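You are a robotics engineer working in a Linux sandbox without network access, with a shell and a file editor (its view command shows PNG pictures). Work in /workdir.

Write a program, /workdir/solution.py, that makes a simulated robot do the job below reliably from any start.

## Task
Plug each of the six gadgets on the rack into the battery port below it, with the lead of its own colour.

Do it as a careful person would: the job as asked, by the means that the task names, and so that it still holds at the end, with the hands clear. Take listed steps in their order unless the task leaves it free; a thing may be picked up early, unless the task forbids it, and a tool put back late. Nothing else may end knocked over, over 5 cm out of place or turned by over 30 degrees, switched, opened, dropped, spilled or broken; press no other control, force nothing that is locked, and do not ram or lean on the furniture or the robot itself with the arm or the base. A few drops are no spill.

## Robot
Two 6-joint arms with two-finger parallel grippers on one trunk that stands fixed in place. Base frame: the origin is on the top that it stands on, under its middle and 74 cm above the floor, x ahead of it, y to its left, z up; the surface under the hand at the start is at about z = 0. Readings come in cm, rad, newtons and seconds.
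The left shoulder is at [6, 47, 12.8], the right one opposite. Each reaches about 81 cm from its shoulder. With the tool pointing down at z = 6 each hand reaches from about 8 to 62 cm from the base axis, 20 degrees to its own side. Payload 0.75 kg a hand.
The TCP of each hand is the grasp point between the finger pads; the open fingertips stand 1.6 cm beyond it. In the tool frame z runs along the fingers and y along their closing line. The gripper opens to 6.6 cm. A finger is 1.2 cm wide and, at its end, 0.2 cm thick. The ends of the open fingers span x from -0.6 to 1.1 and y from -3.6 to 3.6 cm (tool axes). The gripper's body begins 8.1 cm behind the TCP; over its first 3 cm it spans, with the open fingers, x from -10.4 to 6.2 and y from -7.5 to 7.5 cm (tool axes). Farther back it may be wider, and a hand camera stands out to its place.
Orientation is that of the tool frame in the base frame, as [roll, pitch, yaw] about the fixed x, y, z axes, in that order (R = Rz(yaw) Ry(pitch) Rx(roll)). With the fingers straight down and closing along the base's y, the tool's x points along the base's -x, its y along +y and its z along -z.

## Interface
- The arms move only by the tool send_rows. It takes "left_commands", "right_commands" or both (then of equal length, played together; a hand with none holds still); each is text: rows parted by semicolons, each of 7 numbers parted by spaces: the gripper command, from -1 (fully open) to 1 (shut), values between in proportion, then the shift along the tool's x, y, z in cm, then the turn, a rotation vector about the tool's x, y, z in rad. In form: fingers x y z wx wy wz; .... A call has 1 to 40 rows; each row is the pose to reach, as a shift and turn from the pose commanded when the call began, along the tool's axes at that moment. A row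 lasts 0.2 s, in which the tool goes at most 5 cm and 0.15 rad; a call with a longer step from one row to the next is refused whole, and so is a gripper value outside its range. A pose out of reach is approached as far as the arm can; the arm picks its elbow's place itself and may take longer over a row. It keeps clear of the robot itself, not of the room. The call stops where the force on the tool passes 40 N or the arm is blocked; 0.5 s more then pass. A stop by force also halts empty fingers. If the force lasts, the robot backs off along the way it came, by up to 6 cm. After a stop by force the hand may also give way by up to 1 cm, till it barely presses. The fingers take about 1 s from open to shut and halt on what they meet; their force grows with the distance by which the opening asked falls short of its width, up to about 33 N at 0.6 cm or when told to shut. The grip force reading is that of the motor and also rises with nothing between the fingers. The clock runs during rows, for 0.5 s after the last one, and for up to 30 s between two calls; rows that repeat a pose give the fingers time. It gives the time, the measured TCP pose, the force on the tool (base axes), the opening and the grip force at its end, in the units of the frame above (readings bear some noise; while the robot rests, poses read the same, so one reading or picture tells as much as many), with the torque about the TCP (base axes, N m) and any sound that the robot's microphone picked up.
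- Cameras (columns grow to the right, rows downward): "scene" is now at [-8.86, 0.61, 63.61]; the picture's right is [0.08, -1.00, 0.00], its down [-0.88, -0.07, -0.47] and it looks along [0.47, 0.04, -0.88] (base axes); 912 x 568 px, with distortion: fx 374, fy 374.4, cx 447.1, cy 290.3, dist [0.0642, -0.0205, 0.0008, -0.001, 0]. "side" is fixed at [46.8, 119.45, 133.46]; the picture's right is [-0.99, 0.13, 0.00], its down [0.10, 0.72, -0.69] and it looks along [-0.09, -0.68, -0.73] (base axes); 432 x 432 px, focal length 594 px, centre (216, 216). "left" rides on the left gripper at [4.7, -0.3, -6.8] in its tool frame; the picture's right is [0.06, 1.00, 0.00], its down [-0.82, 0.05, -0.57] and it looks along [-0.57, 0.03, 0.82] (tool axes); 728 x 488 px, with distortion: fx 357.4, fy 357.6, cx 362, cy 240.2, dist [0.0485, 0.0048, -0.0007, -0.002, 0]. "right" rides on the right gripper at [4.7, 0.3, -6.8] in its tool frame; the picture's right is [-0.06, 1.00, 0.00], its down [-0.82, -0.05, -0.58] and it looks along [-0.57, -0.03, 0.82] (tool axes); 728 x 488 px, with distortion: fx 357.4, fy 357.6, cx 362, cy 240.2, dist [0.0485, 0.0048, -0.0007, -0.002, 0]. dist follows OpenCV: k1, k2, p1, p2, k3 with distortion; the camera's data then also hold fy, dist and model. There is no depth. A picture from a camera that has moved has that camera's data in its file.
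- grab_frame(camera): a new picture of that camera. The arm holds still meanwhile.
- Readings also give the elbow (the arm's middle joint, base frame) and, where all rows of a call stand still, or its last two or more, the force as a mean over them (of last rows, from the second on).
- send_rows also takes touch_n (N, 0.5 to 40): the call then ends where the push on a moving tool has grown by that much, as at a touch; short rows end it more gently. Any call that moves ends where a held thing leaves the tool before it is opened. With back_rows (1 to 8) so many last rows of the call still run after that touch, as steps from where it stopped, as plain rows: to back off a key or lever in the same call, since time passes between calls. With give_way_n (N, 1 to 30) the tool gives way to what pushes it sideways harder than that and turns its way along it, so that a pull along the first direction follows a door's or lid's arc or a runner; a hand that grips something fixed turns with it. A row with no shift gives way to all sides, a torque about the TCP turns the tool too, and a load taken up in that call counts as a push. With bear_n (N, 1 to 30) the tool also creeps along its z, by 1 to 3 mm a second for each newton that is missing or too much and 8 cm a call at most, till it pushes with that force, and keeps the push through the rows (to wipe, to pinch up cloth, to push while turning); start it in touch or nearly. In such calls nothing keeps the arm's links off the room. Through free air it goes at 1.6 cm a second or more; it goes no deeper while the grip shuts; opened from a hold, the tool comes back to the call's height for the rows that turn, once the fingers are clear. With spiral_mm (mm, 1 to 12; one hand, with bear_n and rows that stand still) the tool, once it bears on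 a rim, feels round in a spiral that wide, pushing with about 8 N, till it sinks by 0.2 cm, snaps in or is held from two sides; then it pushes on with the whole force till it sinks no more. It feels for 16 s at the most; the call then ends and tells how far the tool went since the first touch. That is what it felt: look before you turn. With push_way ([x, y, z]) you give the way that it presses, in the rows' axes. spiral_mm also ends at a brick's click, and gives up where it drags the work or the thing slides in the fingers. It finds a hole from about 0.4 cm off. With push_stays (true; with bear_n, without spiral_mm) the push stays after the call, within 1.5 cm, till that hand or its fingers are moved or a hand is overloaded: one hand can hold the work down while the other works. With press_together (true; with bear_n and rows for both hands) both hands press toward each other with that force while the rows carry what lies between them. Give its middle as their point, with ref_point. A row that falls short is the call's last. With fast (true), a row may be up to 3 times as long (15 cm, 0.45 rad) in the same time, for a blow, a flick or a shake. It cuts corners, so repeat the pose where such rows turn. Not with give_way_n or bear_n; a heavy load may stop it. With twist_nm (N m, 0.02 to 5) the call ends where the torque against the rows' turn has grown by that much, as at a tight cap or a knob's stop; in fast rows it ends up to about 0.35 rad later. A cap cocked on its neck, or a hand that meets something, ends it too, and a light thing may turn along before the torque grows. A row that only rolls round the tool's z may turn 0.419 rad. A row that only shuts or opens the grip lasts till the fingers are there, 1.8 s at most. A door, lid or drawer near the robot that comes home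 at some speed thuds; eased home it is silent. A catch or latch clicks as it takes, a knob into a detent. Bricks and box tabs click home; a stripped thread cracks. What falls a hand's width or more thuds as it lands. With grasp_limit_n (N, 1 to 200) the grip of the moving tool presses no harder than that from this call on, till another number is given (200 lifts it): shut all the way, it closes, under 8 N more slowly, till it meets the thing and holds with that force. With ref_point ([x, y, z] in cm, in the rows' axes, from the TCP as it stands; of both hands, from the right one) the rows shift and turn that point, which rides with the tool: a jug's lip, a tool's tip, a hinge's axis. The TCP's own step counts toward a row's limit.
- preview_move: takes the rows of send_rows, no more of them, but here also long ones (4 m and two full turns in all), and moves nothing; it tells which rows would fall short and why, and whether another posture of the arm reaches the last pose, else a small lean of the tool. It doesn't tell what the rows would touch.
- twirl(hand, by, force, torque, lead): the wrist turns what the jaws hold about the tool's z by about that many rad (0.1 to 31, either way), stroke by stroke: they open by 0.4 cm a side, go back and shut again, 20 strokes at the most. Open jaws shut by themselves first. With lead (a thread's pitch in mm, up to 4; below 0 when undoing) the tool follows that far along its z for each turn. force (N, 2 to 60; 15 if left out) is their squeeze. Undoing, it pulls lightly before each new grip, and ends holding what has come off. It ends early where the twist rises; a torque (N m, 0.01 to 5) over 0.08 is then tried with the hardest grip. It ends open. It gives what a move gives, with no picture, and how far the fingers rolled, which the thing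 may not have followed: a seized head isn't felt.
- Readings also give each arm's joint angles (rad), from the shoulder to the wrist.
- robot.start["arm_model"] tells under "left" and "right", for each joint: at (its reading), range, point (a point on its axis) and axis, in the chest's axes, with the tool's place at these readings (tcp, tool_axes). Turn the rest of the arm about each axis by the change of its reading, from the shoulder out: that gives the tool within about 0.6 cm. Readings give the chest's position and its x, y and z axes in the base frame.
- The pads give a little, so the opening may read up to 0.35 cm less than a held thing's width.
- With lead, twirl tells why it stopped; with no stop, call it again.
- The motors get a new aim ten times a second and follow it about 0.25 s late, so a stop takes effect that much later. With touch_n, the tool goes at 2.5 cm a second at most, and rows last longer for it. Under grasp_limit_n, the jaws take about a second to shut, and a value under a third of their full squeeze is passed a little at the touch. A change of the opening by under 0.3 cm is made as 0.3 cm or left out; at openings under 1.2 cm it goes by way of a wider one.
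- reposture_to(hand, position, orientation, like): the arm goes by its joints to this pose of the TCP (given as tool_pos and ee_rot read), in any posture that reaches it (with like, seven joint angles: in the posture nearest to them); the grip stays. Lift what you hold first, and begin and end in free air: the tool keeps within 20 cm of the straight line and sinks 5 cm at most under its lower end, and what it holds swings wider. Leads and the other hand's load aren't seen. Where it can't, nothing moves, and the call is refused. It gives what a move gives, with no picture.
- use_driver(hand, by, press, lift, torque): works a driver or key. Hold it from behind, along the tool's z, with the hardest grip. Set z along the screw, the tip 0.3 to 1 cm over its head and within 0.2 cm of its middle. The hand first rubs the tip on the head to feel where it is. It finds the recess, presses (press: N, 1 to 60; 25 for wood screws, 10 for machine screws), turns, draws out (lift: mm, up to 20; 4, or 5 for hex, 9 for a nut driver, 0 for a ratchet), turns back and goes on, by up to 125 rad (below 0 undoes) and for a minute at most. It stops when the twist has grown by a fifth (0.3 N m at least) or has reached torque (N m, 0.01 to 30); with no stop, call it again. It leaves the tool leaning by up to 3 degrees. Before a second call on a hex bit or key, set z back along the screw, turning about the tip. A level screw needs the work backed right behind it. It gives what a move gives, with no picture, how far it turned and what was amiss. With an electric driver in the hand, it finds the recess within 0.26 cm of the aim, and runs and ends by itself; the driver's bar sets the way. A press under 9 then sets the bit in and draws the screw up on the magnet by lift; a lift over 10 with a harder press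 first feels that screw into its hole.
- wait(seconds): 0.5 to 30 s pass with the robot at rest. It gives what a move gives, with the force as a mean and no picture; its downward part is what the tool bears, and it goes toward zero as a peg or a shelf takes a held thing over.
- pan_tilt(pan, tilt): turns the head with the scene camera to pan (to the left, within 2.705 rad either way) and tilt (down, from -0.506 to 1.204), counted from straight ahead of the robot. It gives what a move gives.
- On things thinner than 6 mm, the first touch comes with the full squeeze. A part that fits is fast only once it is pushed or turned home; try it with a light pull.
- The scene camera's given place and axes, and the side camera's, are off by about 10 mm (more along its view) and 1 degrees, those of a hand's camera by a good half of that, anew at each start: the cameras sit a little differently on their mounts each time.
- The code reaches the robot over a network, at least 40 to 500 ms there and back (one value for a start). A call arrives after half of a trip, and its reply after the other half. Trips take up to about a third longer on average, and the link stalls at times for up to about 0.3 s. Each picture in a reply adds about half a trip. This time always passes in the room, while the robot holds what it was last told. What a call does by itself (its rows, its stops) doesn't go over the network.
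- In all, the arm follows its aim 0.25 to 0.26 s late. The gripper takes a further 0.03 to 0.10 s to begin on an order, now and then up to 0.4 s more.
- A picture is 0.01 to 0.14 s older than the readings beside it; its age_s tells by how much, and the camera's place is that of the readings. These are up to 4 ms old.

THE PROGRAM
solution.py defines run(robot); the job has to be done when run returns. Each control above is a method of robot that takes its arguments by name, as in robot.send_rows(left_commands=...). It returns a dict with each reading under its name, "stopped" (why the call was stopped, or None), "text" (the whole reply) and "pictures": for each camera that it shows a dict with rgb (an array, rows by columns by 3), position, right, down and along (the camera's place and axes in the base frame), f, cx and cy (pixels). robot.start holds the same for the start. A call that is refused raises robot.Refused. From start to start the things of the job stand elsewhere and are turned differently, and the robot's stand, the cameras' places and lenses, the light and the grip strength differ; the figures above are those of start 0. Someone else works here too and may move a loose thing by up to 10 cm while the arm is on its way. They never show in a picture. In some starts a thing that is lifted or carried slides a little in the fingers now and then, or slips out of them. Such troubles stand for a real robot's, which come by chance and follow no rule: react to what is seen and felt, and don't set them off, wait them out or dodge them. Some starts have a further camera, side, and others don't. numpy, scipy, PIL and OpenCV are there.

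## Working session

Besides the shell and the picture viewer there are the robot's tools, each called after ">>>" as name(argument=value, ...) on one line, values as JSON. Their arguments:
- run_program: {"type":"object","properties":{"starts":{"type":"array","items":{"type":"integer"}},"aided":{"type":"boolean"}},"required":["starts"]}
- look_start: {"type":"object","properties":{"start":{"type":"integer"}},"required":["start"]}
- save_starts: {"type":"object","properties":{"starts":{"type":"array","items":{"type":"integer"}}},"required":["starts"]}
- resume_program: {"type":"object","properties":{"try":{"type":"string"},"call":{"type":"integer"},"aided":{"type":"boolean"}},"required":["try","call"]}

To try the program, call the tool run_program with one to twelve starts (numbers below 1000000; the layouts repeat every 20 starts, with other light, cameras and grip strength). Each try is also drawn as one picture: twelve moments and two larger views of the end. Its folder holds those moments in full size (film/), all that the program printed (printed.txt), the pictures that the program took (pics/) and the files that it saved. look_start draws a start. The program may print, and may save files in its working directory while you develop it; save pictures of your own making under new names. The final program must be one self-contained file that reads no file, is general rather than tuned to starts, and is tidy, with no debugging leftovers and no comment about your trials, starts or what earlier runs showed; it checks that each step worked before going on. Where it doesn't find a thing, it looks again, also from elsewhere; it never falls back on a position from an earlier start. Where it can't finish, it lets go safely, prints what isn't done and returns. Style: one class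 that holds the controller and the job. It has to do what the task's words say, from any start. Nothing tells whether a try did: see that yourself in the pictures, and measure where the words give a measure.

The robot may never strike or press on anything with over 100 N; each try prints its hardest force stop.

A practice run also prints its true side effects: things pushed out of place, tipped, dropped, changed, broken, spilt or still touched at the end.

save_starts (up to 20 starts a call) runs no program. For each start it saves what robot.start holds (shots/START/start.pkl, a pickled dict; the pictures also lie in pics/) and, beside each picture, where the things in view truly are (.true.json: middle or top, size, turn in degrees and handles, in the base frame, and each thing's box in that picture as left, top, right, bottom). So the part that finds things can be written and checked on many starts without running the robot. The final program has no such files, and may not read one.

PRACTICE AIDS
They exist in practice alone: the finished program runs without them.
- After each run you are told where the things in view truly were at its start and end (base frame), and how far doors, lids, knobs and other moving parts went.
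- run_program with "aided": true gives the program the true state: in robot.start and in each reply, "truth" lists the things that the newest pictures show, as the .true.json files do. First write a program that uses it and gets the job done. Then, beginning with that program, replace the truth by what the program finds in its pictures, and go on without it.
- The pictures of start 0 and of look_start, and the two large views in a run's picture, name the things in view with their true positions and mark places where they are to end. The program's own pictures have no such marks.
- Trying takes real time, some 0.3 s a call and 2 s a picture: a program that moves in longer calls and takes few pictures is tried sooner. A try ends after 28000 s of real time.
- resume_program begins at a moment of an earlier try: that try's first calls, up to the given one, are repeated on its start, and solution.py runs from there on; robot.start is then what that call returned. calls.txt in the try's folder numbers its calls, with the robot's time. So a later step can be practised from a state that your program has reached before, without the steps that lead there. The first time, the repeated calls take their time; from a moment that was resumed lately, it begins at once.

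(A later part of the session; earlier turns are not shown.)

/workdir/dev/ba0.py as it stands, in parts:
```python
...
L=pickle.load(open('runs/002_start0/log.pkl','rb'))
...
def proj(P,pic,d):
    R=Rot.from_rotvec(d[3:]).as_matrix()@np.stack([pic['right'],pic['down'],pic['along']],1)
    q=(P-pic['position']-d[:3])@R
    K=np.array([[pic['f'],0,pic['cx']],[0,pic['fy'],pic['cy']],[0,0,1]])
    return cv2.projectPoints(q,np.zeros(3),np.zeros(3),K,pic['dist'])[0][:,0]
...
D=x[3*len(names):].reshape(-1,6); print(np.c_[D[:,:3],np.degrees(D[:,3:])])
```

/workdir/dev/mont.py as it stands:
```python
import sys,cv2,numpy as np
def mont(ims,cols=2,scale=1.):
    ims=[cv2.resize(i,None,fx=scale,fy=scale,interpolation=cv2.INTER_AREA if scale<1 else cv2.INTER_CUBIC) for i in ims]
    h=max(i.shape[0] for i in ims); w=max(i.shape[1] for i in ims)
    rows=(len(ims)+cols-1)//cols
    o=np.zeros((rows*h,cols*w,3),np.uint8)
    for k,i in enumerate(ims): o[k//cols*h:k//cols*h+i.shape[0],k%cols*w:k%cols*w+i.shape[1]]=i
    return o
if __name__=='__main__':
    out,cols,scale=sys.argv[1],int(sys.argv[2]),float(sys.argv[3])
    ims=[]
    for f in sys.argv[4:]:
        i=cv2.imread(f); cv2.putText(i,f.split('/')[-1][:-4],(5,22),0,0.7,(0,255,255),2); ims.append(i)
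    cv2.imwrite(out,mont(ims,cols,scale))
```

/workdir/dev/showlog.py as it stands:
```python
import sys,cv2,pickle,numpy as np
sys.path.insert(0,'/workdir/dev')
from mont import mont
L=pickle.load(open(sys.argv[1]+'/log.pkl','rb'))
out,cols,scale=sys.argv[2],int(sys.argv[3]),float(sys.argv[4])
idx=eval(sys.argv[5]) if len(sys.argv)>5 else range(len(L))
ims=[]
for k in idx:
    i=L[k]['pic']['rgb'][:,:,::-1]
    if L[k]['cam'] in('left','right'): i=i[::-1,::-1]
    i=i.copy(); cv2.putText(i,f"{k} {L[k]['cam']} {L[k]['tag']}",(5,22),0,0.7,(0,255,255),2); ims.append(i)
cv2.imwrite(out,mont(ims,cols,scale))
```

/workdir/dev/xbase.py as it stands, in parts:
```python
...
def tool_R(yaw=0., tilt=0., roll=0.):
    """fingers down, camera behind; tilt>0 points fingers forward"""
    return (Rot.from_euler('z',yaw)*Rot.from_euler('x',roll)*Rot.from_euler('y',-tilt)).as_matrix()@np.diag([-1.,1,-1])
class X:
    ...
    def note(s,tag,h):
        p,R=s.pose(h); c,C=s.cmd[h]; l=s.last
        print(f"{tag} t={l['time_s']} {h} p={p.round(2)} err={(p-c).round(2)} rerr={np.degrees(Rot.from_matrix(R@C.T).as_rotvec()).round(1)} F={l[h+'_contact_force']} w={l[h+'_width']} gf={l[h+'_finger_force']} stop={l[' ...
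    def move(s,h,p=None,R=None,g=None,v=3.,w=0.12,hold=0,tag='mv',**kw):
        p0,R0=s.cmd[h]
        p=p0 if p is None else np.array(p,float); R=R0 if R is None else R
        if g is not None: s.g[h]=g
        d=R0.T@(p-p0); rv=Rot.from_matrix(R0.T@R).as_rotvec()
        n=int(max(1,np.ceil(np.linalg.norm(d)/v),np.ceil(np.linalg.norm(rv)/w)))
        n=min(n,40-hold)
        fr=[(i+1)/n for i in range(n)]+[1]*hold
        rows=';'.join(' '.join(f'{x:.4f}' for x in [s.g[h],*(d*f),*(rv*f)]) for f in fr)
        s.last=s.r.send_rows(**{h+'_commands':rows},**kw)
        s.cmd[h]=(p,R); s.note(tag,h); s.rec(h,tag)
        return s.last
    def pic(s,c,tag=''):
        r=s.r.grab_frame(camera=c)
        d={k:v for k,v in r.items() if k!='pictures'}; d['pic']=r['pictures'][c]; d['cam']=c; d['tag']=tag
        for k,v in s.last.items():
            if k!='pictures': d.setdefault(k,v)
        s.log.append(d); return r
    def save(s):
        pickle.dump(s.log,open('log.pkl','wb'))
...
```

View /tmp/m0.png

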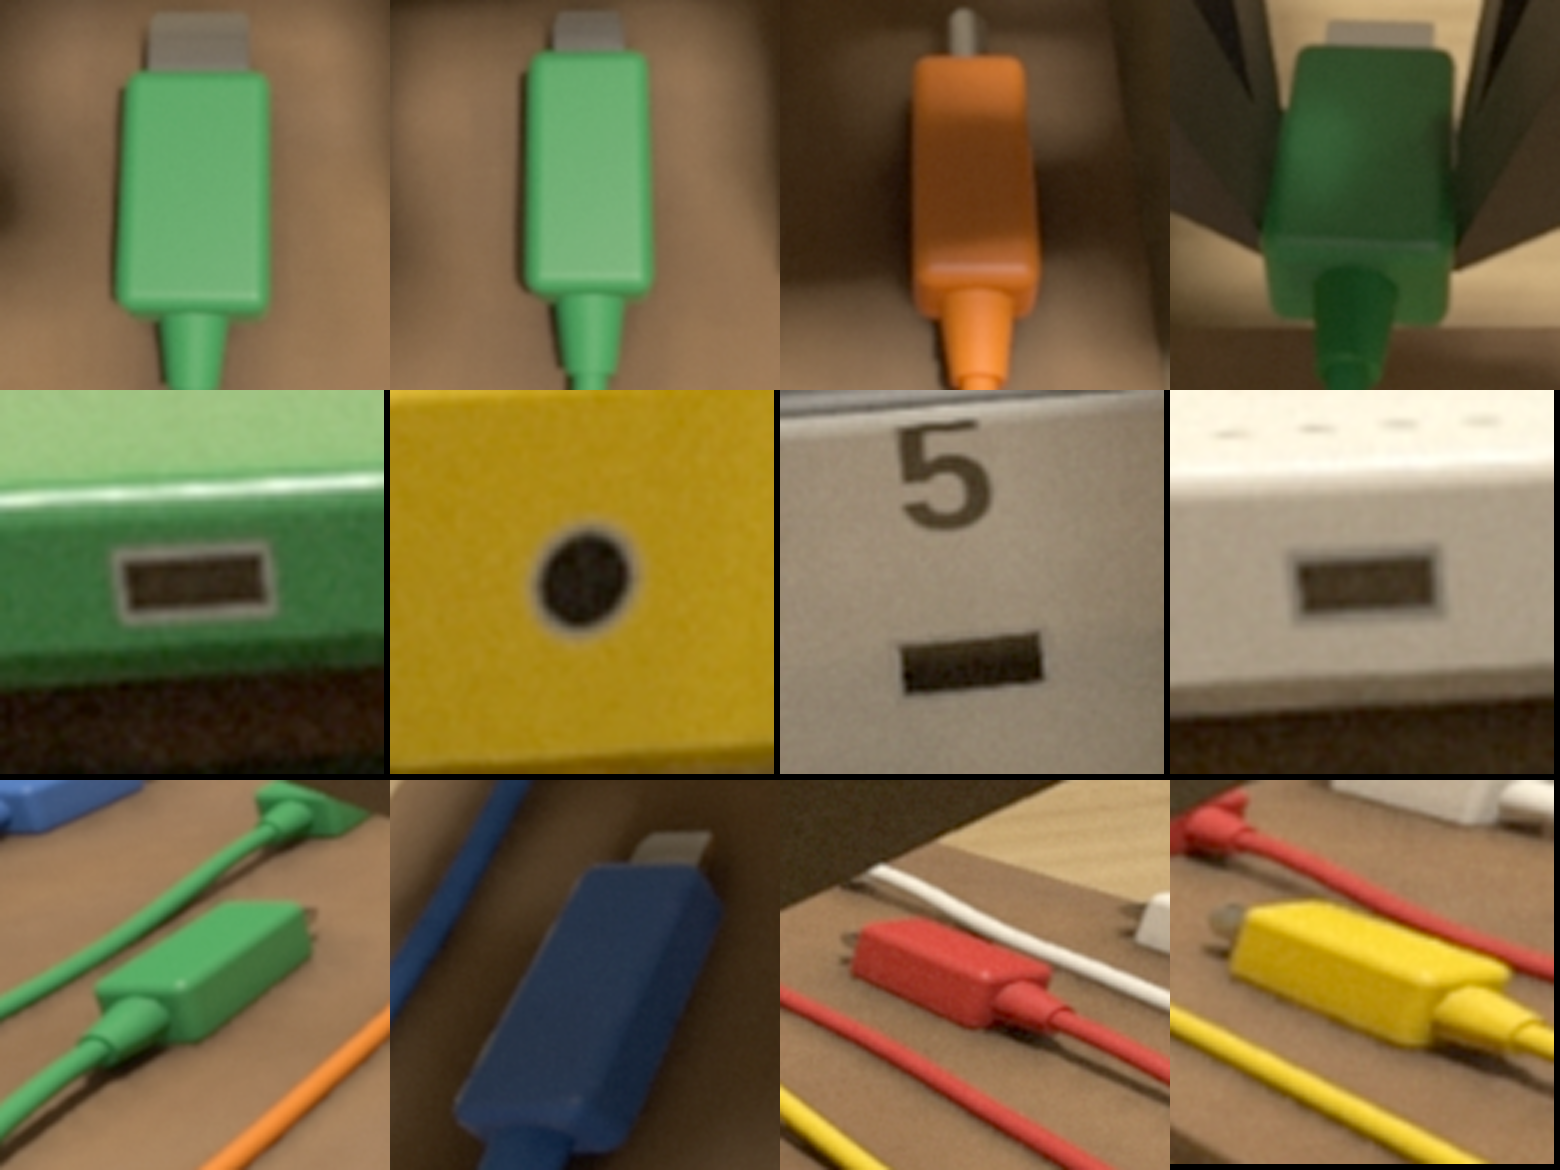

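```bash
cd /workdir; cat dev/xbase.py | sed 's/s.cmd\[h\]=(p,R); s.note(tag,h);/s.cmd[h]=(p,R);/' > solution.py; cat >> solution.py <<'E'
def run(robot):
    x=X(robot); t0=time.time()
    T={t['name']:np.array(t['centre']) for t in robot.start['truth']}
    c=(T['green wide plug']+T['red wide plug'])/2+[-11,1,-1.2]
    rng=np.random.default_rng(1)
    x.move('left',[26,36,22],tool_R(0,0.2)); x.move('right',[26,-36,22],tool_R(0,0.2))
    x.last=robot.pan_tilt(pan=0,tilt=1.0); x.pic('scene')
    for h,sg in(('left',1),('right',-1)):
        x.pic(h,'park')
        for k,y in enumerate([20,14,8,2,-4,-10,-12,-6,0,6,12,18]):
            p=c+[-rng.uniform(8,14),sg*y,rng.uniform(7,16)]
            x.move(h,p,tool_R(rng.uniform(-.45,.45)-sg*y/70,rng.uniform(.15,.6),rng.uniform(-.25,.25)),v=4,w=.14,hold=1)
            x.pic(h,'rack')
        x.move(h,[26,36*sg,22],tool_R(0,0.2))
        for n in (('green wide plug','green narrow plug') if sg>0 else ('red wide plug','red narrow plug')):
            x.move(h,T[n]+[1,0,4.5],tool_R(0,-0.45),hold=1); x.pic(h,'top')
        x.move(h,T[n]+[-3,sg*2,14],tool_R(0,0))
        x.move(h,T[n]+[-2,-sg*1,11],tool_R(-sg*1.2,0.4),hold=1); x.pic(h,'side')
        x.move(h,T[n]+[3,sg*7,4],tool_R(-sg*1.57,0.4),hold=1); x.pic(h,'side')
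        x.move(h,T[n]+[0,sg*7,15],tool_R(-sg*1.2,0.3))
        x.move(h,[26,36*sg,22],tool_R(0,0.2))
        x.note('end',h)
    print(time.time()-t0)
    x.save()
E
```

```text
(no output)
```

>>> run_program(starts=[0,3,8,11], aided=true)

```text
start 0: the program ran to its end; ended at 85 s after 78 calls; force stops 1, the hardest at 42 N; side effects: none; picture: runs/004_start0/film.png
truly, at the start (base frame, cm): orange lead middle [32.2, 26.7, 0.9]; orange wide plug middle [45.9, 27.8, 1.2], turned -90.0 degrees; orange round plug middle [38.4, 25.0, 1.2], turned -90.0 degrees; red lead middle [34.2, -36.7, 0.9]; red wide plug middle [47.9, -35.6, 1.2], turned -90.0 degrees; red narrow plug middle [40.2, -38.4, 1.2], turned -90.0 degrees; blue lead middle [32.2, 38.9, 0.9]; blue wide plug middle [46.0, 40.0, 1.2], turned -90.0 degrees; blue narrow plug middle [38.2, 37.2, 1.2], turned -90.0 degrees; white lead middle [34.2, -42.7, 0.9]; white wide plug middle [47.9, -41.7, 1.2], turned -90.0 degrees; white narrow plug middle [40.2, -44.5, 1.2], turned -90.0 degrees; green lead middle [32.2, 32.9, 0.9]; green wide plug middle [46.0, 33.9, 1.2], turned -90.0 degrees; green narrow plug middle [38.2, 31.1, 1.2], turned -90.0 degrees; yellow lead middle [34.2, -30.6, 0.9]
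truly, at the end (base frame, cm): orange lead middle [32.2, 26.7, 0.9]; orange wide plug middle [45.9, 27.8, 1.2], turned -90.0 degrees; orange round plug middle [38.4, 25.0, 1.2], turned -90.0 degrees; red lead middle [33.5, -37.5, 0.9]; red wide plug middle [47.3, -36.6, 1.2], turned -87.0 degrees; red narrow plug middle [39.4, -38.9, 1.2], turned -89.0 degrees; blue lead middle [32.2, 38.9, 0.9]; blue wide plug middle [46.0, 40.0, 1.2], turned -90.0 degrees; blue narrow plug middle [38.2, 37.2, 1.2], turned -90.0 degrees; white lead middle [33.0, -43.1, 0.9]; white wide plug middle [46.7, -42.0, 1.2], turned -90.0 degrees; white narrow plug middle [38.9, -44.8, 1.2], turned -89.0 degrees; green lead middle [32.2, 32.9, 0.9]; green wide plug middle [46.0, 33.9, 1.2], turned -90.0 degrees; green narrow plug middle [38.2, 31.1, 1.2], turned -90.0 degrees; yellow lead middle [33.4, -31.1, 0.9]
end t=45.6 left p=[23.39 39.44 20.49] err=[-2.61  3.44 -1.51] rerr=[ -1.  -11.9   0.6] F=[2.4, -1.6, -1.3] w=6.6 gf=0.0 stop=None pics=[]
end t=84.7 right p=[ 33.98 -34.54  19.45] err=[ 7.98  1.46 -2.55] rerr=[ 9.6 -1.7  8.7] F=[6.3, 1.5, 1.2] w=6.6 gf=0.1 stop=None pics=[]
90.83392691612244

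start 3: the program ran to its end; ended at 88 s after 78 calls; force stops 2, the hardest at 50 N; side effects: none; picture: runs/004_start3/film.png
truly, at the start (base frame, cm): orange lead middle [26.5, 30.6, 0.9]; orange wide plug middle [40.2, 32.4, 1.2], turned -87.0 degrees; orange round plug middle [32.8, 29.2, 1.2], turned -87.0 degrees; red lead middle [28.0, -32.1, 0.9]; red wide plug middle [41.8, -32.0, 1.2], turned -94.0 degrees; red narrow plug middle [33.9, -34.3, 1.2], turned -94.0 degrees; blue lead middle [25.9, 42.9, 0.9]; blue wide plug middle [39.6, 44.6, 1.2], turned -87.0 degrees; blue narrow plug middle [32.0, 41.4, 1.2], turned -87.0 degrees; white lead middle [27.6, -38.1, 0.9]; white wide plug middle [41.4, -38.1, 1.2], turned -94.0 degrees; white narrow plug middle [33.5, -40.3, 1.2], turned -94.0 degrees; green lead middle [26.2, 36.8, 0.9]; green wide plug middle [39.9, 38.5, 1.2], turned -87.0 degrees; green narrow plug middle [32.3, 35.3, 1.2], turned -87.0 degrees; yellow lead middle [28.5, -26.0, 0.9]
truly, at the end (base frame, cm): orange lead middle [26.5, 30.6, 0.9]; orange wide plug middle [40.2, 32.4, 1.2], turned -87.0 degrees; orange round plug middle [32.8, 29.2, 1.2], turned -87.0 degrees; red lead middle [30.4, -32.6, 0.9]; red wide plug middle [44.2, -33.7, 1.2], turned -99.0 degrees; red narrow plug middle [36.0, -35.3, 1.2], turned -99.0 degrees; blue lead middle [25.9, 42.9, 0.9]; blue wide plug middle [39.6, 44.6, 1.2], turned -87.0 degrees; blue narrow plug middle [32.0, 41.4, 1.2], turned -87.0 degrees; white lead middle [27.4, -38.3, 0.9]; white wide plug middle [41.1, -39.8, 1.2], turned -101.0 degrees; white narrow plug middle [32.9, -41.3, 1.2], turned -101.0 degrees; green lead middle [26.2, 36.8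, 0.9]; green wide plug middle [39.9, 38.5, 1.2], turned -87.0 degrees; green narrow plug middle [32.3, 35.3, 1.2], turned -87.0 degrees; yellow lead middle [29.8, -26.3, 0.9]
end t=47.8 left p=[25.96 36.14 21.84] err=[-0.04  0.14 -0.16] rerr=[-0.6  0.2 -0.2] F=[-2.3, 2.3, -4.1] w=6.6 gf=0.0 stop=None pics=[]
end t=88.2 right p=[ 30.86 -37.03  17.42] err=[ 4.86 -1.03 -4.58] rerr=[ 15.8 -13.1  10.4] F=[5.0, 0.9, 0.0] w=6.6 gf=0.2 stop=None pics=[]
98.2657368183136

start 8: the program ran to its end; ended at 92 s after 78 calls; force stops 2, the hardest at 46 N; side effects: none; picture: runs/004_start8/film.png
truly, at the start (base frame, cm): orange lead middle [33.6, 28.3, 0.9]; orange wide plug middle [47.3, 29.8, 1.2], turned -88.0 degrees; orange round plug middle [39.8, 26.8, 1.2], turned -88.0 degrees; red lead middle [33.4, -36.8, 0.9]; red wide plug middle [47.0, -34.4, 1.2], turned -85.0 degrees; red narrow plug middle [39.6, -37.9, 1.2], turned -85.0 degrees; blue lead middle [33.2, 40.6, 0.9]; blue wide plug middle [47.0, 42.0, 1.2], turned -88.0 degrees; blue narrow plug middle [39.3, 39.0, 1.2], turned -88.0 degrees; white lead middle [34.0, -42.8, 0.9]; white wide plug middle [47.6, -40.5, 1.2], turned -85.0 degrees; white narrow plug middle [40.1, -44.0, 1.2], turned -85.0 degrees; green lead middle [33.4, 34.5, 0.9]; green wide plug middle [47.1, 35.9, 1.2], turned -88.0 degrees; green narrow plug middle [39.5, 32.9, 1.2], turned -88.0 degrees; yellow lead middle [32.8, -30.7, 0.9]
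truly, at the end (base frame, cm): orange lead middle [33.6, 28.3, 0.9]; orange wide plug middle [47.3, 29.8, 1.2], turned -88.0 degrees; orange round plug middle [39.8, 26.8, 1.2], turned -88.0 degrees; red lead middle [29.6, -37.0, 0.9]; red wide plug middle [43.3, -35.0, 1.2], turned -87.0 degrees; red narrow plug middle [35.8, -38.3, 1.2], turned -85.0 degrees; blue lead middle [33.2, 40.6, 0.9]; blue wide plug middle [47.0, 42.0, 1.2], turned -88.0 degrees; blue narrow plug middle [39.3, 39.0, 1.2], turned -88.0 degrees; white lead middle [30.2, -43.1, 0.9]; white wide plug middle [43.8, -40.8, 1.2], turned -85.0 degrees; white narrow plug middle [36.4, -44.3, 1.2], turned -84.0 degrees; green lead middle [33.4, 34.5, 0.9]; green wide plug middle [47.1, 35.9, 1.2], turned -88.0 degrees; green narrow plug middle [39.5, 32.9, 1.2], turned -88.0 degrees; yellow lead middle [29.4, -31.0, 0.9]
end t=49.8 left p=[24.21 38.44 21.01] err=[-1.79  2.44 -0.99] rerr=[-0.7 -8.   0.4] F=[3.4, -0.7, -0.1] w=6.61 gf=0.1 stop=None pics=[]
end t=92.0 right p=[ 32.18 -35.88  18.34] err=[ 6.18  0.12 -3.66] rerr=[ 9.3 -3.8  8.8] F=[4.8, 1.6, 0.1] w=6.61 gf=0.2 stop=None pics=[]
94.66133141517639

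start 11: the program ran to its end; ended at 101 s after 78 calls; force stops 0; side effects: none; picture: runs/004_start11/film.png
truly, at the start (base frame, cm): orange lead middle [26.1, 24.1, 0.9]; orange wide plug middle [39.9, 24.0, 1.2], turned -95.0 degrees; orange round plug middle [32.1, 21.9, 1.2], turned -95.0 degrees; red lead middle [29.8, -41.0, 0.9]; red wide plug middle [43.5, -39.7, 1.2], turned -89.0 degrees; red narrow plug middle [35.8, -42.7, 1.2], turned -89.0 degrees; blue lead middle [27.1, 36.3, 0.9]; blue wide plug middle [40.9, 36.2, 1.2], turned -95.0 degrees; blue narrow plug middle [33.0, 34.0, 1.2], turned -95.0 degrees; white lead middle [29.9, -47.1, 0.9]; white wide plug middle [43.6, -45.8, 1.2], turned -89.0 degrees; white narrow plug middle [35.9, -48.8, 1.2], turned -89.0 degrees; green lead middle [26.6, 30.3, 0.9]; green wide plug middle [40.4, 30.1, 1.2], turned -95.0 degrees; green narrow plug middle [32.5, 28.0, 1.2], turned -95.0 degrees; yellow lead middle [29.7, -35.0, 0.9]
truly, at the end (base frame, cm): orange lead middle [26.1, 24.1, 0.9]; orange wide plug middle [39.9, 24.0, 1.2], turned -95.0 degrees; orange round plug middle [32.1, 21.9, 1.2], turned -95.0 degrees; red lead middle [29.8, -41.0, 0.9]; red wide plug middle [43.5, -39.7, 1.2], turned -89.0 degrees; red narrow plug middle [35.8, -42.7, 1.2], turned -89.0 degrees; blue lead middle [27.1, 36.3, 0.9]; blue wide plug middle [40.9, 36.2, 1.2], turned -95.0 degrees; blue narrow plug middle [33.0, 34.0, 1.2], turned -95.0 degrees; white lead middle [30.1, -47.3, 0.9]; white wide plug middle [43.9, -46.1, 1.2], turned -90.0 degrees; white narrow plug middle [35.9, -50.0, 1.2], turned -96.0 degrees; green lead middle [26.6, 30.3, 0.9]; green wide plug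 middle [40.4, 30.1, 1.2], turned -95.0 degrees; green narrow plug middle [32.5, 28.0, 1.2], turned -95.0 degrees; yellow lead middle [29.7, -35.0, 0.9]
end t=54.4 left p=[23.71 41.89 23.3 ] err=[-2.29  5.89  1.3 ] rerr=[  1.1 -17.   -2.1] F=[0.4, -0.4, -3.2] w=6.6 gf=0.0 stop=None pics=[]
end t=100.9 right p=[ 28.13 -36.65  19.84] err=[ 2.13 -0.65 -2.16] rerr=[2.3 0.9 3.6] F=[0.0, 0.3, -3.7] w=6.6 gf=0.1 stop=None pics=[]
96.6680977344513
```

```bash
cd /workdir; ls runs; df -h . | tail -1; du -sh runs/*; python3 dev/showlog.py runs/007_start11 /tmp/m0.png 4 0.55 "[1,2,5,8,14,15,16,17,18,19,22,25,31,32,33,34]"
```

```text
002_start0
003_start0
004_start0
004_start11
004_start3
004_start8
/dev/vda        252G  1.8G   80G   3% /
34M	runs/002_start0
36M	runs/003_start0
57M	runs/004_start0
58M	runs/004_start11
56M	runs/004_start3
58M	runs/004_start8Traceback (most recent call last):
  File "/workdir/dev/showlog.py", line 4, in <module>
    L=pickle.load(open(sys.argv[1]+'/log.pkl','rb'))
                  ~~~~^^^^^^^^^^^^^^^^^^^^^^^^^^^^^
FileNotFoundError: [Errno 2] No such file or directory: 'runs/007_start11/log.pkl'
```

```bash
cd /workdir; python3 -c "
import pickle,numpy as np
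for s in (0,3,8,11):
  R=pickle.load(open(f'runs/004_start{s}/recs.pkl','rb'))
  base=set(R[0])
  for i,r in enumerate(R):
    e={k:r[k] for k in r if k not in base and 'allow' not in k and 'mean' not in k}
    h=r['hand']
    if e: print(s,i,r['cmd'][0].round(1),r[h+'_tool_pos'],r[h+'_joint angles'],e)
"; python3 dev/showlog.py runs/004_start11 /tmp/m0.png 4 0.55 "[1,2,5,8,14,15,16,17,18,19,22,25,31,32,33,34]"
```

```text
0 7 [23.6 -9.9 11.9] [23.52, -6.46, 10.58] [1.417, 1.045, 0.0, 0.347, -0.501, 1.878, 1.239] {'left hand out of reach, approached as far as the arm can': 'row 2 (row 2: the arm is stretched; short by 1.6 cm and 0.087 rad)'}
0 27 [27.6 10.1 14.4] [26.24, 7.64, 12.52] [1.307, 1.03, 0.0, 0.248, -0.279, 1.827, 1.424] {'right hand out of reach, approached as far as the arm can': 'row 4 (row 4: the arm is stretched; short by 1.9 cm and 0.14 rad)'}
0 35 [ 48.9 -35.6   5.7] [56.16, -30.66, 2.31] [0.271, 1.187, 0.0, 0.309, 0.129, 2.018, 0.04] {'right hand out of reach, approached as far as the arm can': 'row 10 (row 10: joint 2 at its end (1 is at the shoulder); short by 2.3 cm and 0.052 rad)'}
0 39 [ 43.2 -45.4   5.2] [52.78, -38.49, 2.09] [-0.049, 0.6, 0.0, 1.506, 0.618, 1.19, -2.051] {'stops so far': '1, the hardest at 42 N', 'stopped in row 5 (right hand)': 'the force on the tool passed its limit at 42 N (the readings are from after the stop); the commanded pose is now the measured one'}
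0 40 [ 40.2 -45.4  16.2] [49.4, -40.55, 12.28] [-0.061, 0.271, 0.0, 1.642, 0.503, 1.222, -1.576] {'stops so far': '1, the hardest at 42 N'}
0 41 [ 26. -36.  22.] [33.98, -34.54, 19.45] [0.347, -0.34, 0.0, 2.061, 0.12, 1.154, 0.178] {'stops so far': '1, the hardest at 42 N'}
3 27 [21.5 14.2 14.4] [19.54, 10.71, 11.76] [1.424, 1.042, 0.0, 0.251, -0.257, 1.775, 1.45] {'right hand out of reach, approached as far as the arm can': 'row 3 (row 3: the arm is stretched; short by 1.6 cm and 0.122 rad)'}
3 35 [ 42.8 -32.    5.7] [49.51, -28.08, 2.13] [0.34, 0.665, 0.0, 1.29, 0.169, 1.379, -0.065] {'stops so far': '1, the hardest at 40 N', 'stopped in row 7 (right hand)': 'the force on the tool passed its limit at 40 N (the readings are from after the stop); the commanded pose is now the measured one'}
3 36 [ 34.9 -34.3   5.7] [44.87, -31.0, 2.14] [0.312, 0.442, 0.0, 1.679, 0.183, 1.126, -0.201] {'stops so far': '1, the hardest at 40 N'}
3 37 [ 30.9 -36.3  15.2] [38.26, -37.85, 7.28] [0.147, -0.066, 0.0, 2.236, 0.321, 0.766, -0.391] {'stops so far': '1, the hardest at 40 N'}
3 38 [ 31.9 -33.3  12.2] [38.23, -33.95, 5.34] [0.033, 0.058, 0.0, 2.32, 1.0, 0.791, -2.279] {'stops so far': '1, the hardest at 40 N'}
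3 39 [ 36.9 -41.3   5.2] [45.92, -35.71, 3.01] [-0.037, 0.354, 0.0, 1.972, 0.904, 0.948, -2.438] {'stops so far': '2, the hardest at 50 N', 'stopped in row 5 (right hand)': 'the force on the tool passed its limit at 50 N (the readings are from after the stop); the commanded pose is now the measured one'}
3 40 [ 33.9 -41.3  16.2] [40.67, -38.91, 12.3] [-0.096, -0.059, 0.0, 2.145, 0.749, 0.993, -1.908] {'stops so far': '2, the hardest at 50 N'}
3 41 [ 26. -36.  22.] [30.86, -37.03, 17.42] [0.215, -0.588, 0.0, 2.37, 0.284, 0.913, -0.066] {'stops so far': '2, the hardest at 50 N'}
8 7 [23.7 -8.2 11.9] [23.79, -5.88, 10.91] [1.393, 1.033, 0.0, 0.342, -0.442, 1.901, 1.211] {'left hand out of reach, approached as far as the arm can': 'row 2 (row 2: the arm is stretched; short by 0.4 cm and 0.017 rad)'}
8 27 [27.7 11.8 14.4] [26.11, 8.65, 11.85] [1.311, 1.044, 0.0, 0.243, -0.264, 1.784, 1.379] {'right hand out of reach, approached as far as the arm can': 'row 3 (row 3: the arm is stretched; short by 0.9 cm and 0.07 rad)'}
8 35 [ 48.  -34.4   5.7] [54.85, -29.84, 1.96] [0.286, 0.99, 0.0, 0.703, 0.138, 1.777, 0.061] {'right hand out of reach, approached as far as the arm can': 'row 9 (row 9: joint 2 at its end (1 is at the shoulder); short by 1.3 cm and 0.035 rad)', 'stops so far': '1, the hardest at 46 N', 'stopped in row 10 (right hand)': 'the force on the tool passed its limit at 46 N (the readings are from after the stop); the commanded pose is now the measured one'}
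8 36 [ 40.6 -37.9   5.7] [48.88, -34.59, 1.98] [0.229, 0.663, 0.0, 1.318, 0.12, 1.475, -0.017] {'stops so far': '1, the hardest at 46 N'}
8 37 [ 36.6 -39.9  15.2] [44.01, -38.59, 9.24] [0.155, 0.134, 0.0, 1.876, 0.14, 1.045, -0.108] {'stops so far': '1, the hardest at 46 N'}
8 38 [ 37.6 -36.9  12.2] [44.43, -35.0, 7.24] [0.056, 0.171, 0.0, 2.007, 0.686, 0.894, -1.782] {'stops so far': '1, the hardest at 46 N'}
8 39 [ 42.6 -44.9   5.2] [50.72, -39.42, 1.65] [-0.068, 0.536, 0.0, 1.639, 0.634, 1.117, -2.133] {'stops so far': '2, the hardest at 46 N', 'stopped in row 5 (right hand)': 'the force on the tool passed its limit at 42 N (the readings are from after the stop); the commanded pose is now the measured one'}
8 40 [ 39.6 -44.9  16.2] [47.24, -41.5, 11.86] [-0.084, 0.194, 0.0, 1.768, 0.511, 1.161, -1.642] {'stops so far': '2, the hardest at 46 N'}
8 41 [ 26. -36.  22.] [32.18, -35.88, 18.34] [0.332, -0.431, 0.0, 2.176, 0.112, 1.096, 0.157] {'stops so far': '2, the hardest at 46 N'}
11 7 [ 18.6 -13.8  11.9] [18.55, -7.9, 9.43] [1.545, 1.138, 0.0, 0.248, -0.632, 1.925, 1.339] {'left hand out of reach, approached as far as the arm can': 'row 1 (row 1: the arm is stretched; short by 2.2 cm and 0.122 rad)'}
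11 8 [ 19.9 -15.8   8. ] [20.71, -9.27, 6.8] [1.557, 1.197, 0.0, 0.29, -0.798, 1.806, 1.676] {'left hand out of reach, approached as far as the arm can': 'row 4 (row 4: joint 2 at its end (1 is at the shoulder); short by 0.9 cm and 0.087 rad)'}
11 27 [22.6  6.2 14.4] [21.94, 5.58, 14.0] [1.381, 0.958, 0.0, 0.349, -0.311, 1.937, 1.644] {'right hand out of reach, approached as far as the arm can': 'row 5 (row 5: the arm is stretched; short by 1.0 cm and 0.07 rad)'}
```

View /tmp/m0.png

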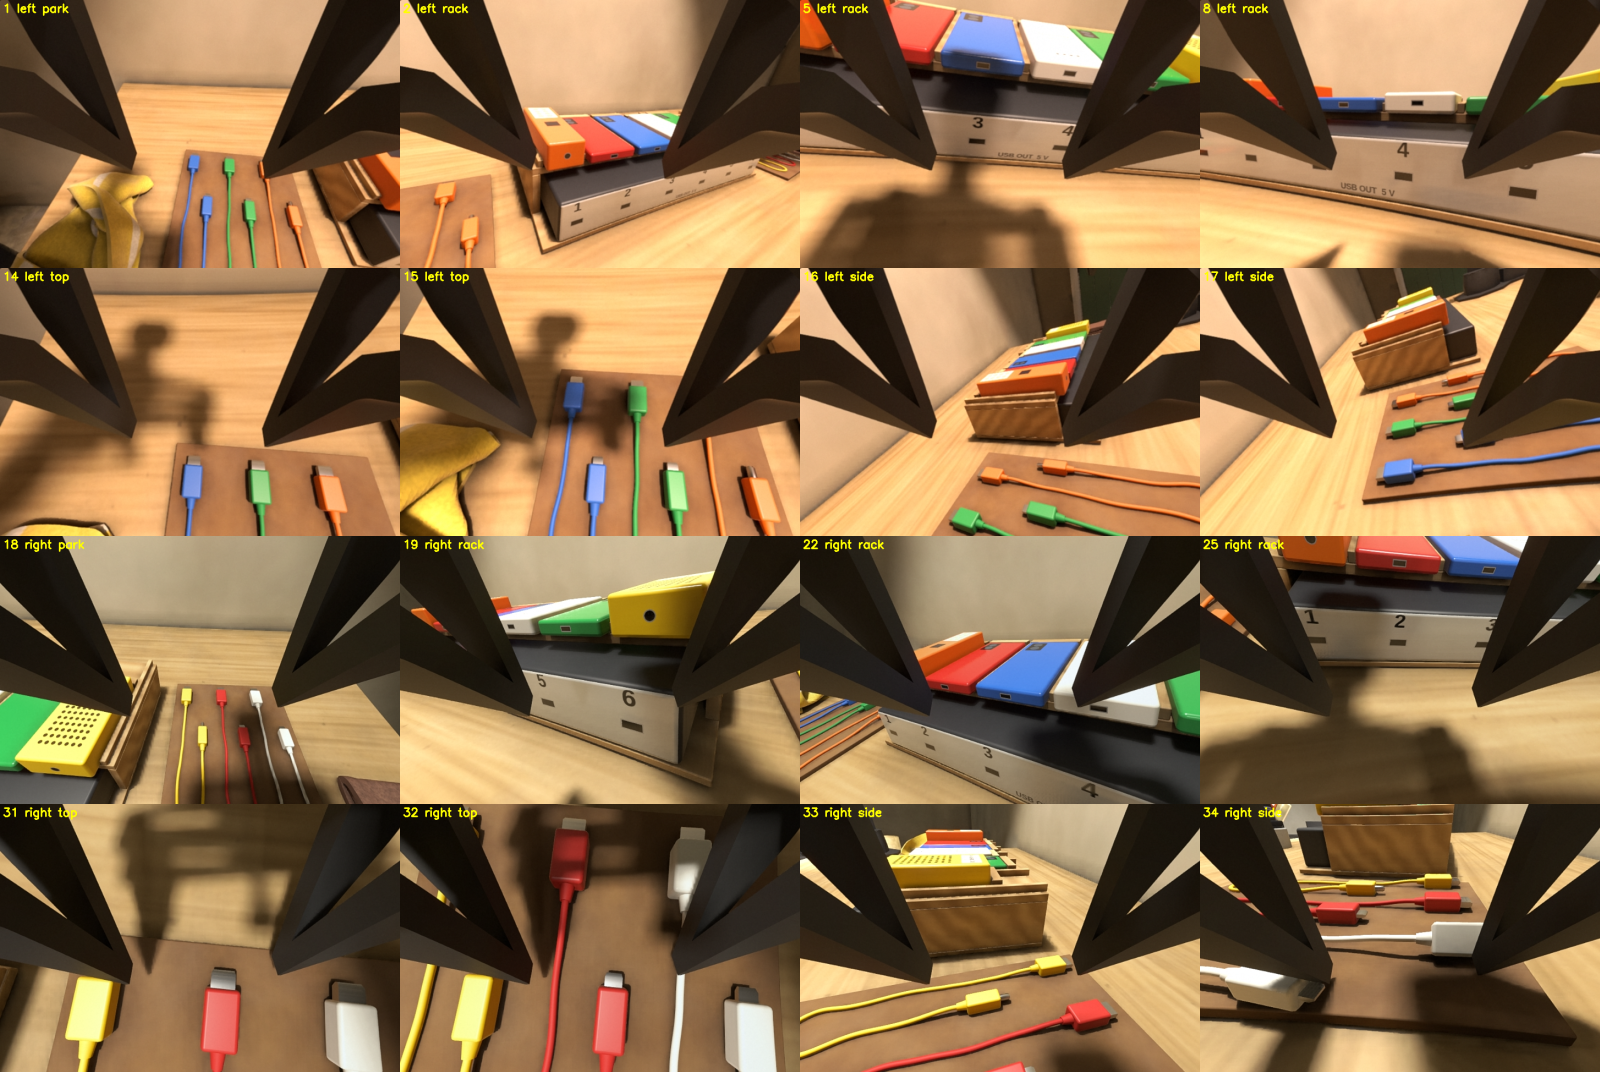

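```bash
cd /workdir
cat >> dev/ba0.py <<'E'
ims=[]
o2=o+R@[-0.24,0,-0.5]
for k in (8,10,12,18,16,14):
    ys=np.arange(22,-22,-.03); zs=np.arange(5.6,-0.3,-.03)
    Y,Z=np.meshgrid(ys,zs); Pw=o2+np.stack([0*Y,Y,Z],-1).reshape(-1,3)@R.T
    uv=proj(Pw,L[k]['pic'],D[2+ks.index(k)]+D[int(k>12)]).reshape(*Y.shape,2).astype(np.float32)
    ims.append(cv2.remap(L[k]['pic']['rgb'][:,:,::-1].copy(),uv,None,cv2.INTER_CUBIC))
cv2.imwrite('/tmp/m0.png',np.vstack(ims))
E
python3 dev/ba0.py >/dev/null
```

```text
(no output)
```

View /tmp/m0.png

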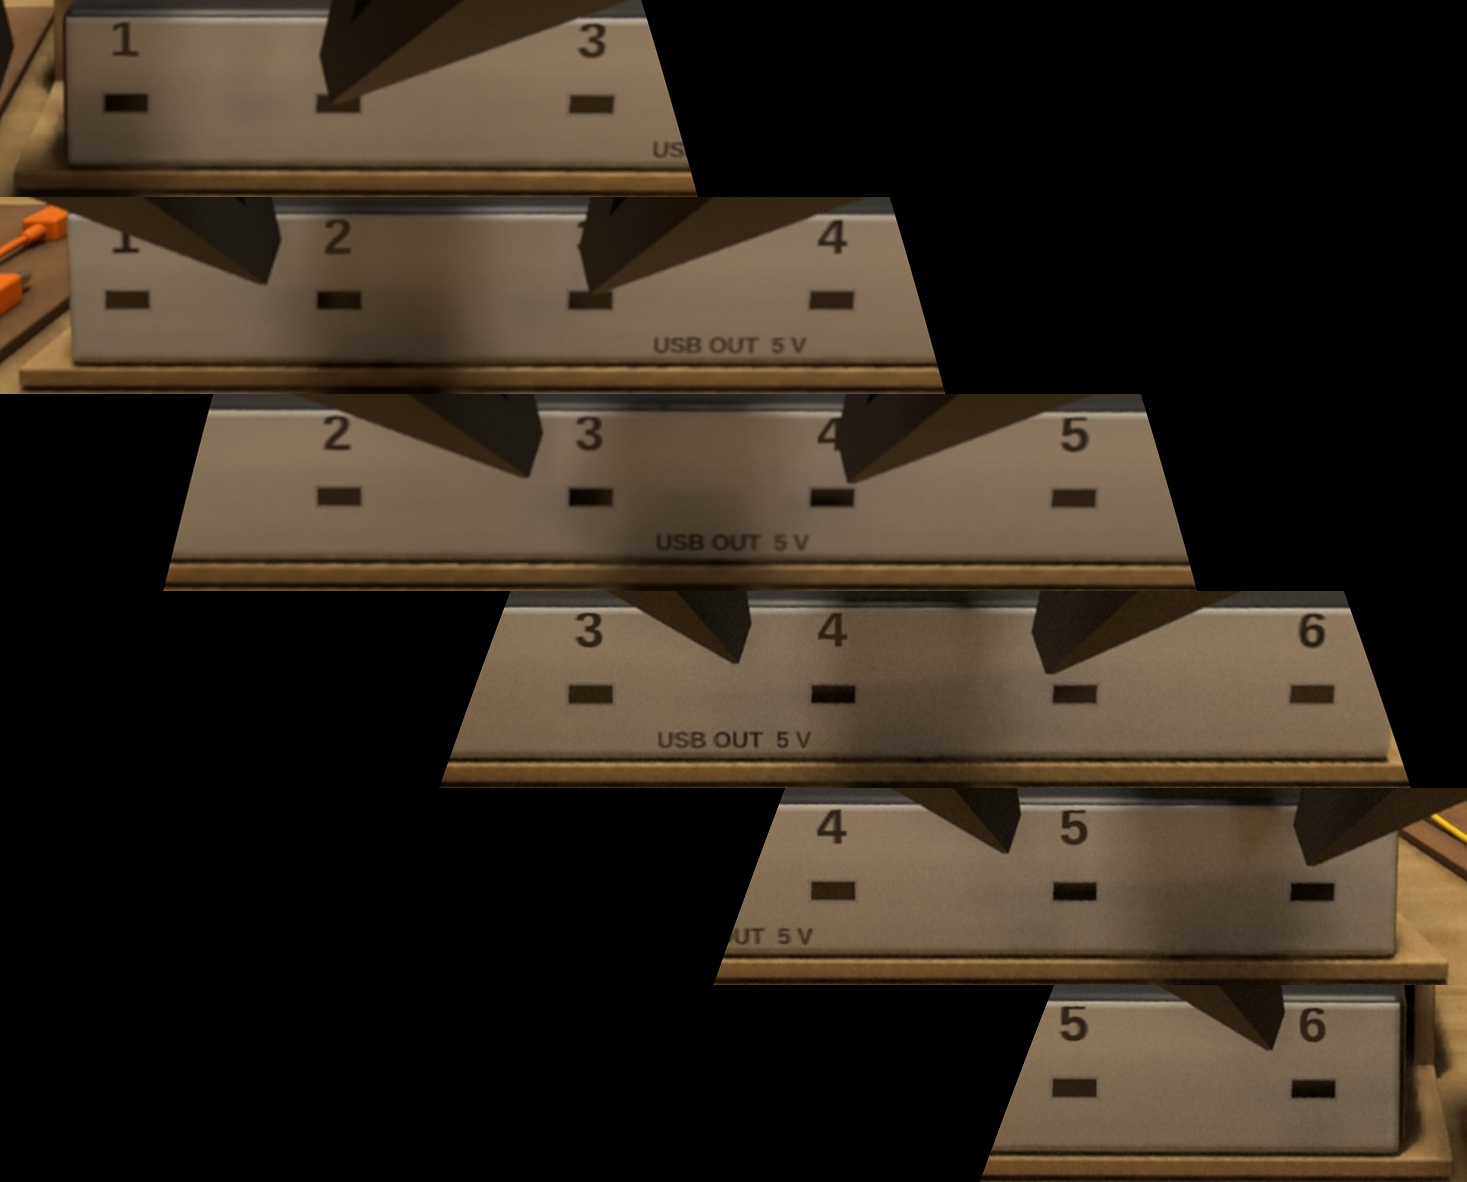

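```bash
cd /workdir; cat > dev/col.py <<'E'
import json,pickle,numpy as np,cv2
pl=np.full((900,1300,3),255,np.uint8)
def put(c,col,cam):
    l=np.log(c+15.); u,v=l[0]-l[1],l[1]-l[2]
    cv2.circle(pl,(int(500+u*400),int(620-v*380)),3,col,-1 if cam=='scene' else 1)
for g in np.arange(-1.25,2,.25):
    cv2.line(pl,(int(500+g*400),0),(int(500+g*400),900),(220,220,220)); cv2.line(pl,(0,int(620-g*380)),(1300,int(620-g*380)),(220,220,220))
    cv2.putText(pl,str(g),(int(500+g*400),890),0,.4,(0,0,0)); cv2.putText(pl,str(g),(0,int(620-g*380)),0,.4,(0,0,0))
C=dict(orange=(0,120,255),red=(0,0,255),blue=(255,0,0),green=(0,160,0),white=(150,150,150),yellow=(0,200,220))
for s in range(20):
    S=pickle.load(open(f'shots/{s}/start.pkl','rb'))
    for cam in('scene','left','right'):
        p=S['pictures'][cam]; im=p['rgb']; T={t['name']:t for t in json.load(open(f'shots/{s}/pics/000_{cam}.true.json'))['things']}
        def at(x,y,r=1):
            x=int(round(x));y=int(round(y))
            if r<=x<im.shape[1]-r and r<=y<im.shape[0]-r: return im[y-r:y+r+1,x-r:x+r+1].reshape(-1,3).mean(0)
        mid=lambda b:np.array([(b[0]+b[2])/2-.5,(b[1]+b[3])/2-.5])
        for n,t in T.items():
            if 'plug' in n and t.get('box'):
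                c=at(*mid(t['box']))
                if c is not None and c.max()>45: put(c,C[n.split()[0]],cam)
        if cam=='scene':
            for k in('wide','narrow'):
                r,w=mid(T[f'red {k} plug']['box']),mid(T[f'white {k} plug']['box'])
                put(at(*(2*r-w)),C['yellow'],cam)
            for a,b in(('red','white'),('blue','green'),('green','orange')):
                put(at(*(mid(T[a+' wide plug']['box'])+mid(T[b+' wide plug']['box']))/2),(120,0,120),cam)
        for P in ([20,0,0],[22,20,0],[22,-20,0],[60,30,0],[60,-30,0]):
            q=(P-p['position'])@np.stack([p['right'],p['down'],p['along']],1)
            c=at(p['cx']+p['f']*q[0]/q[2],p['cy']+p['f']*q[1]/q[2],3)
            if c is not None and c.max()>55: put(c,(0,0,0),cam)
cv2.imwrite('/tmp/m0.png',pl)
E
python3 dev/col.py
```

```text
(no output)
```

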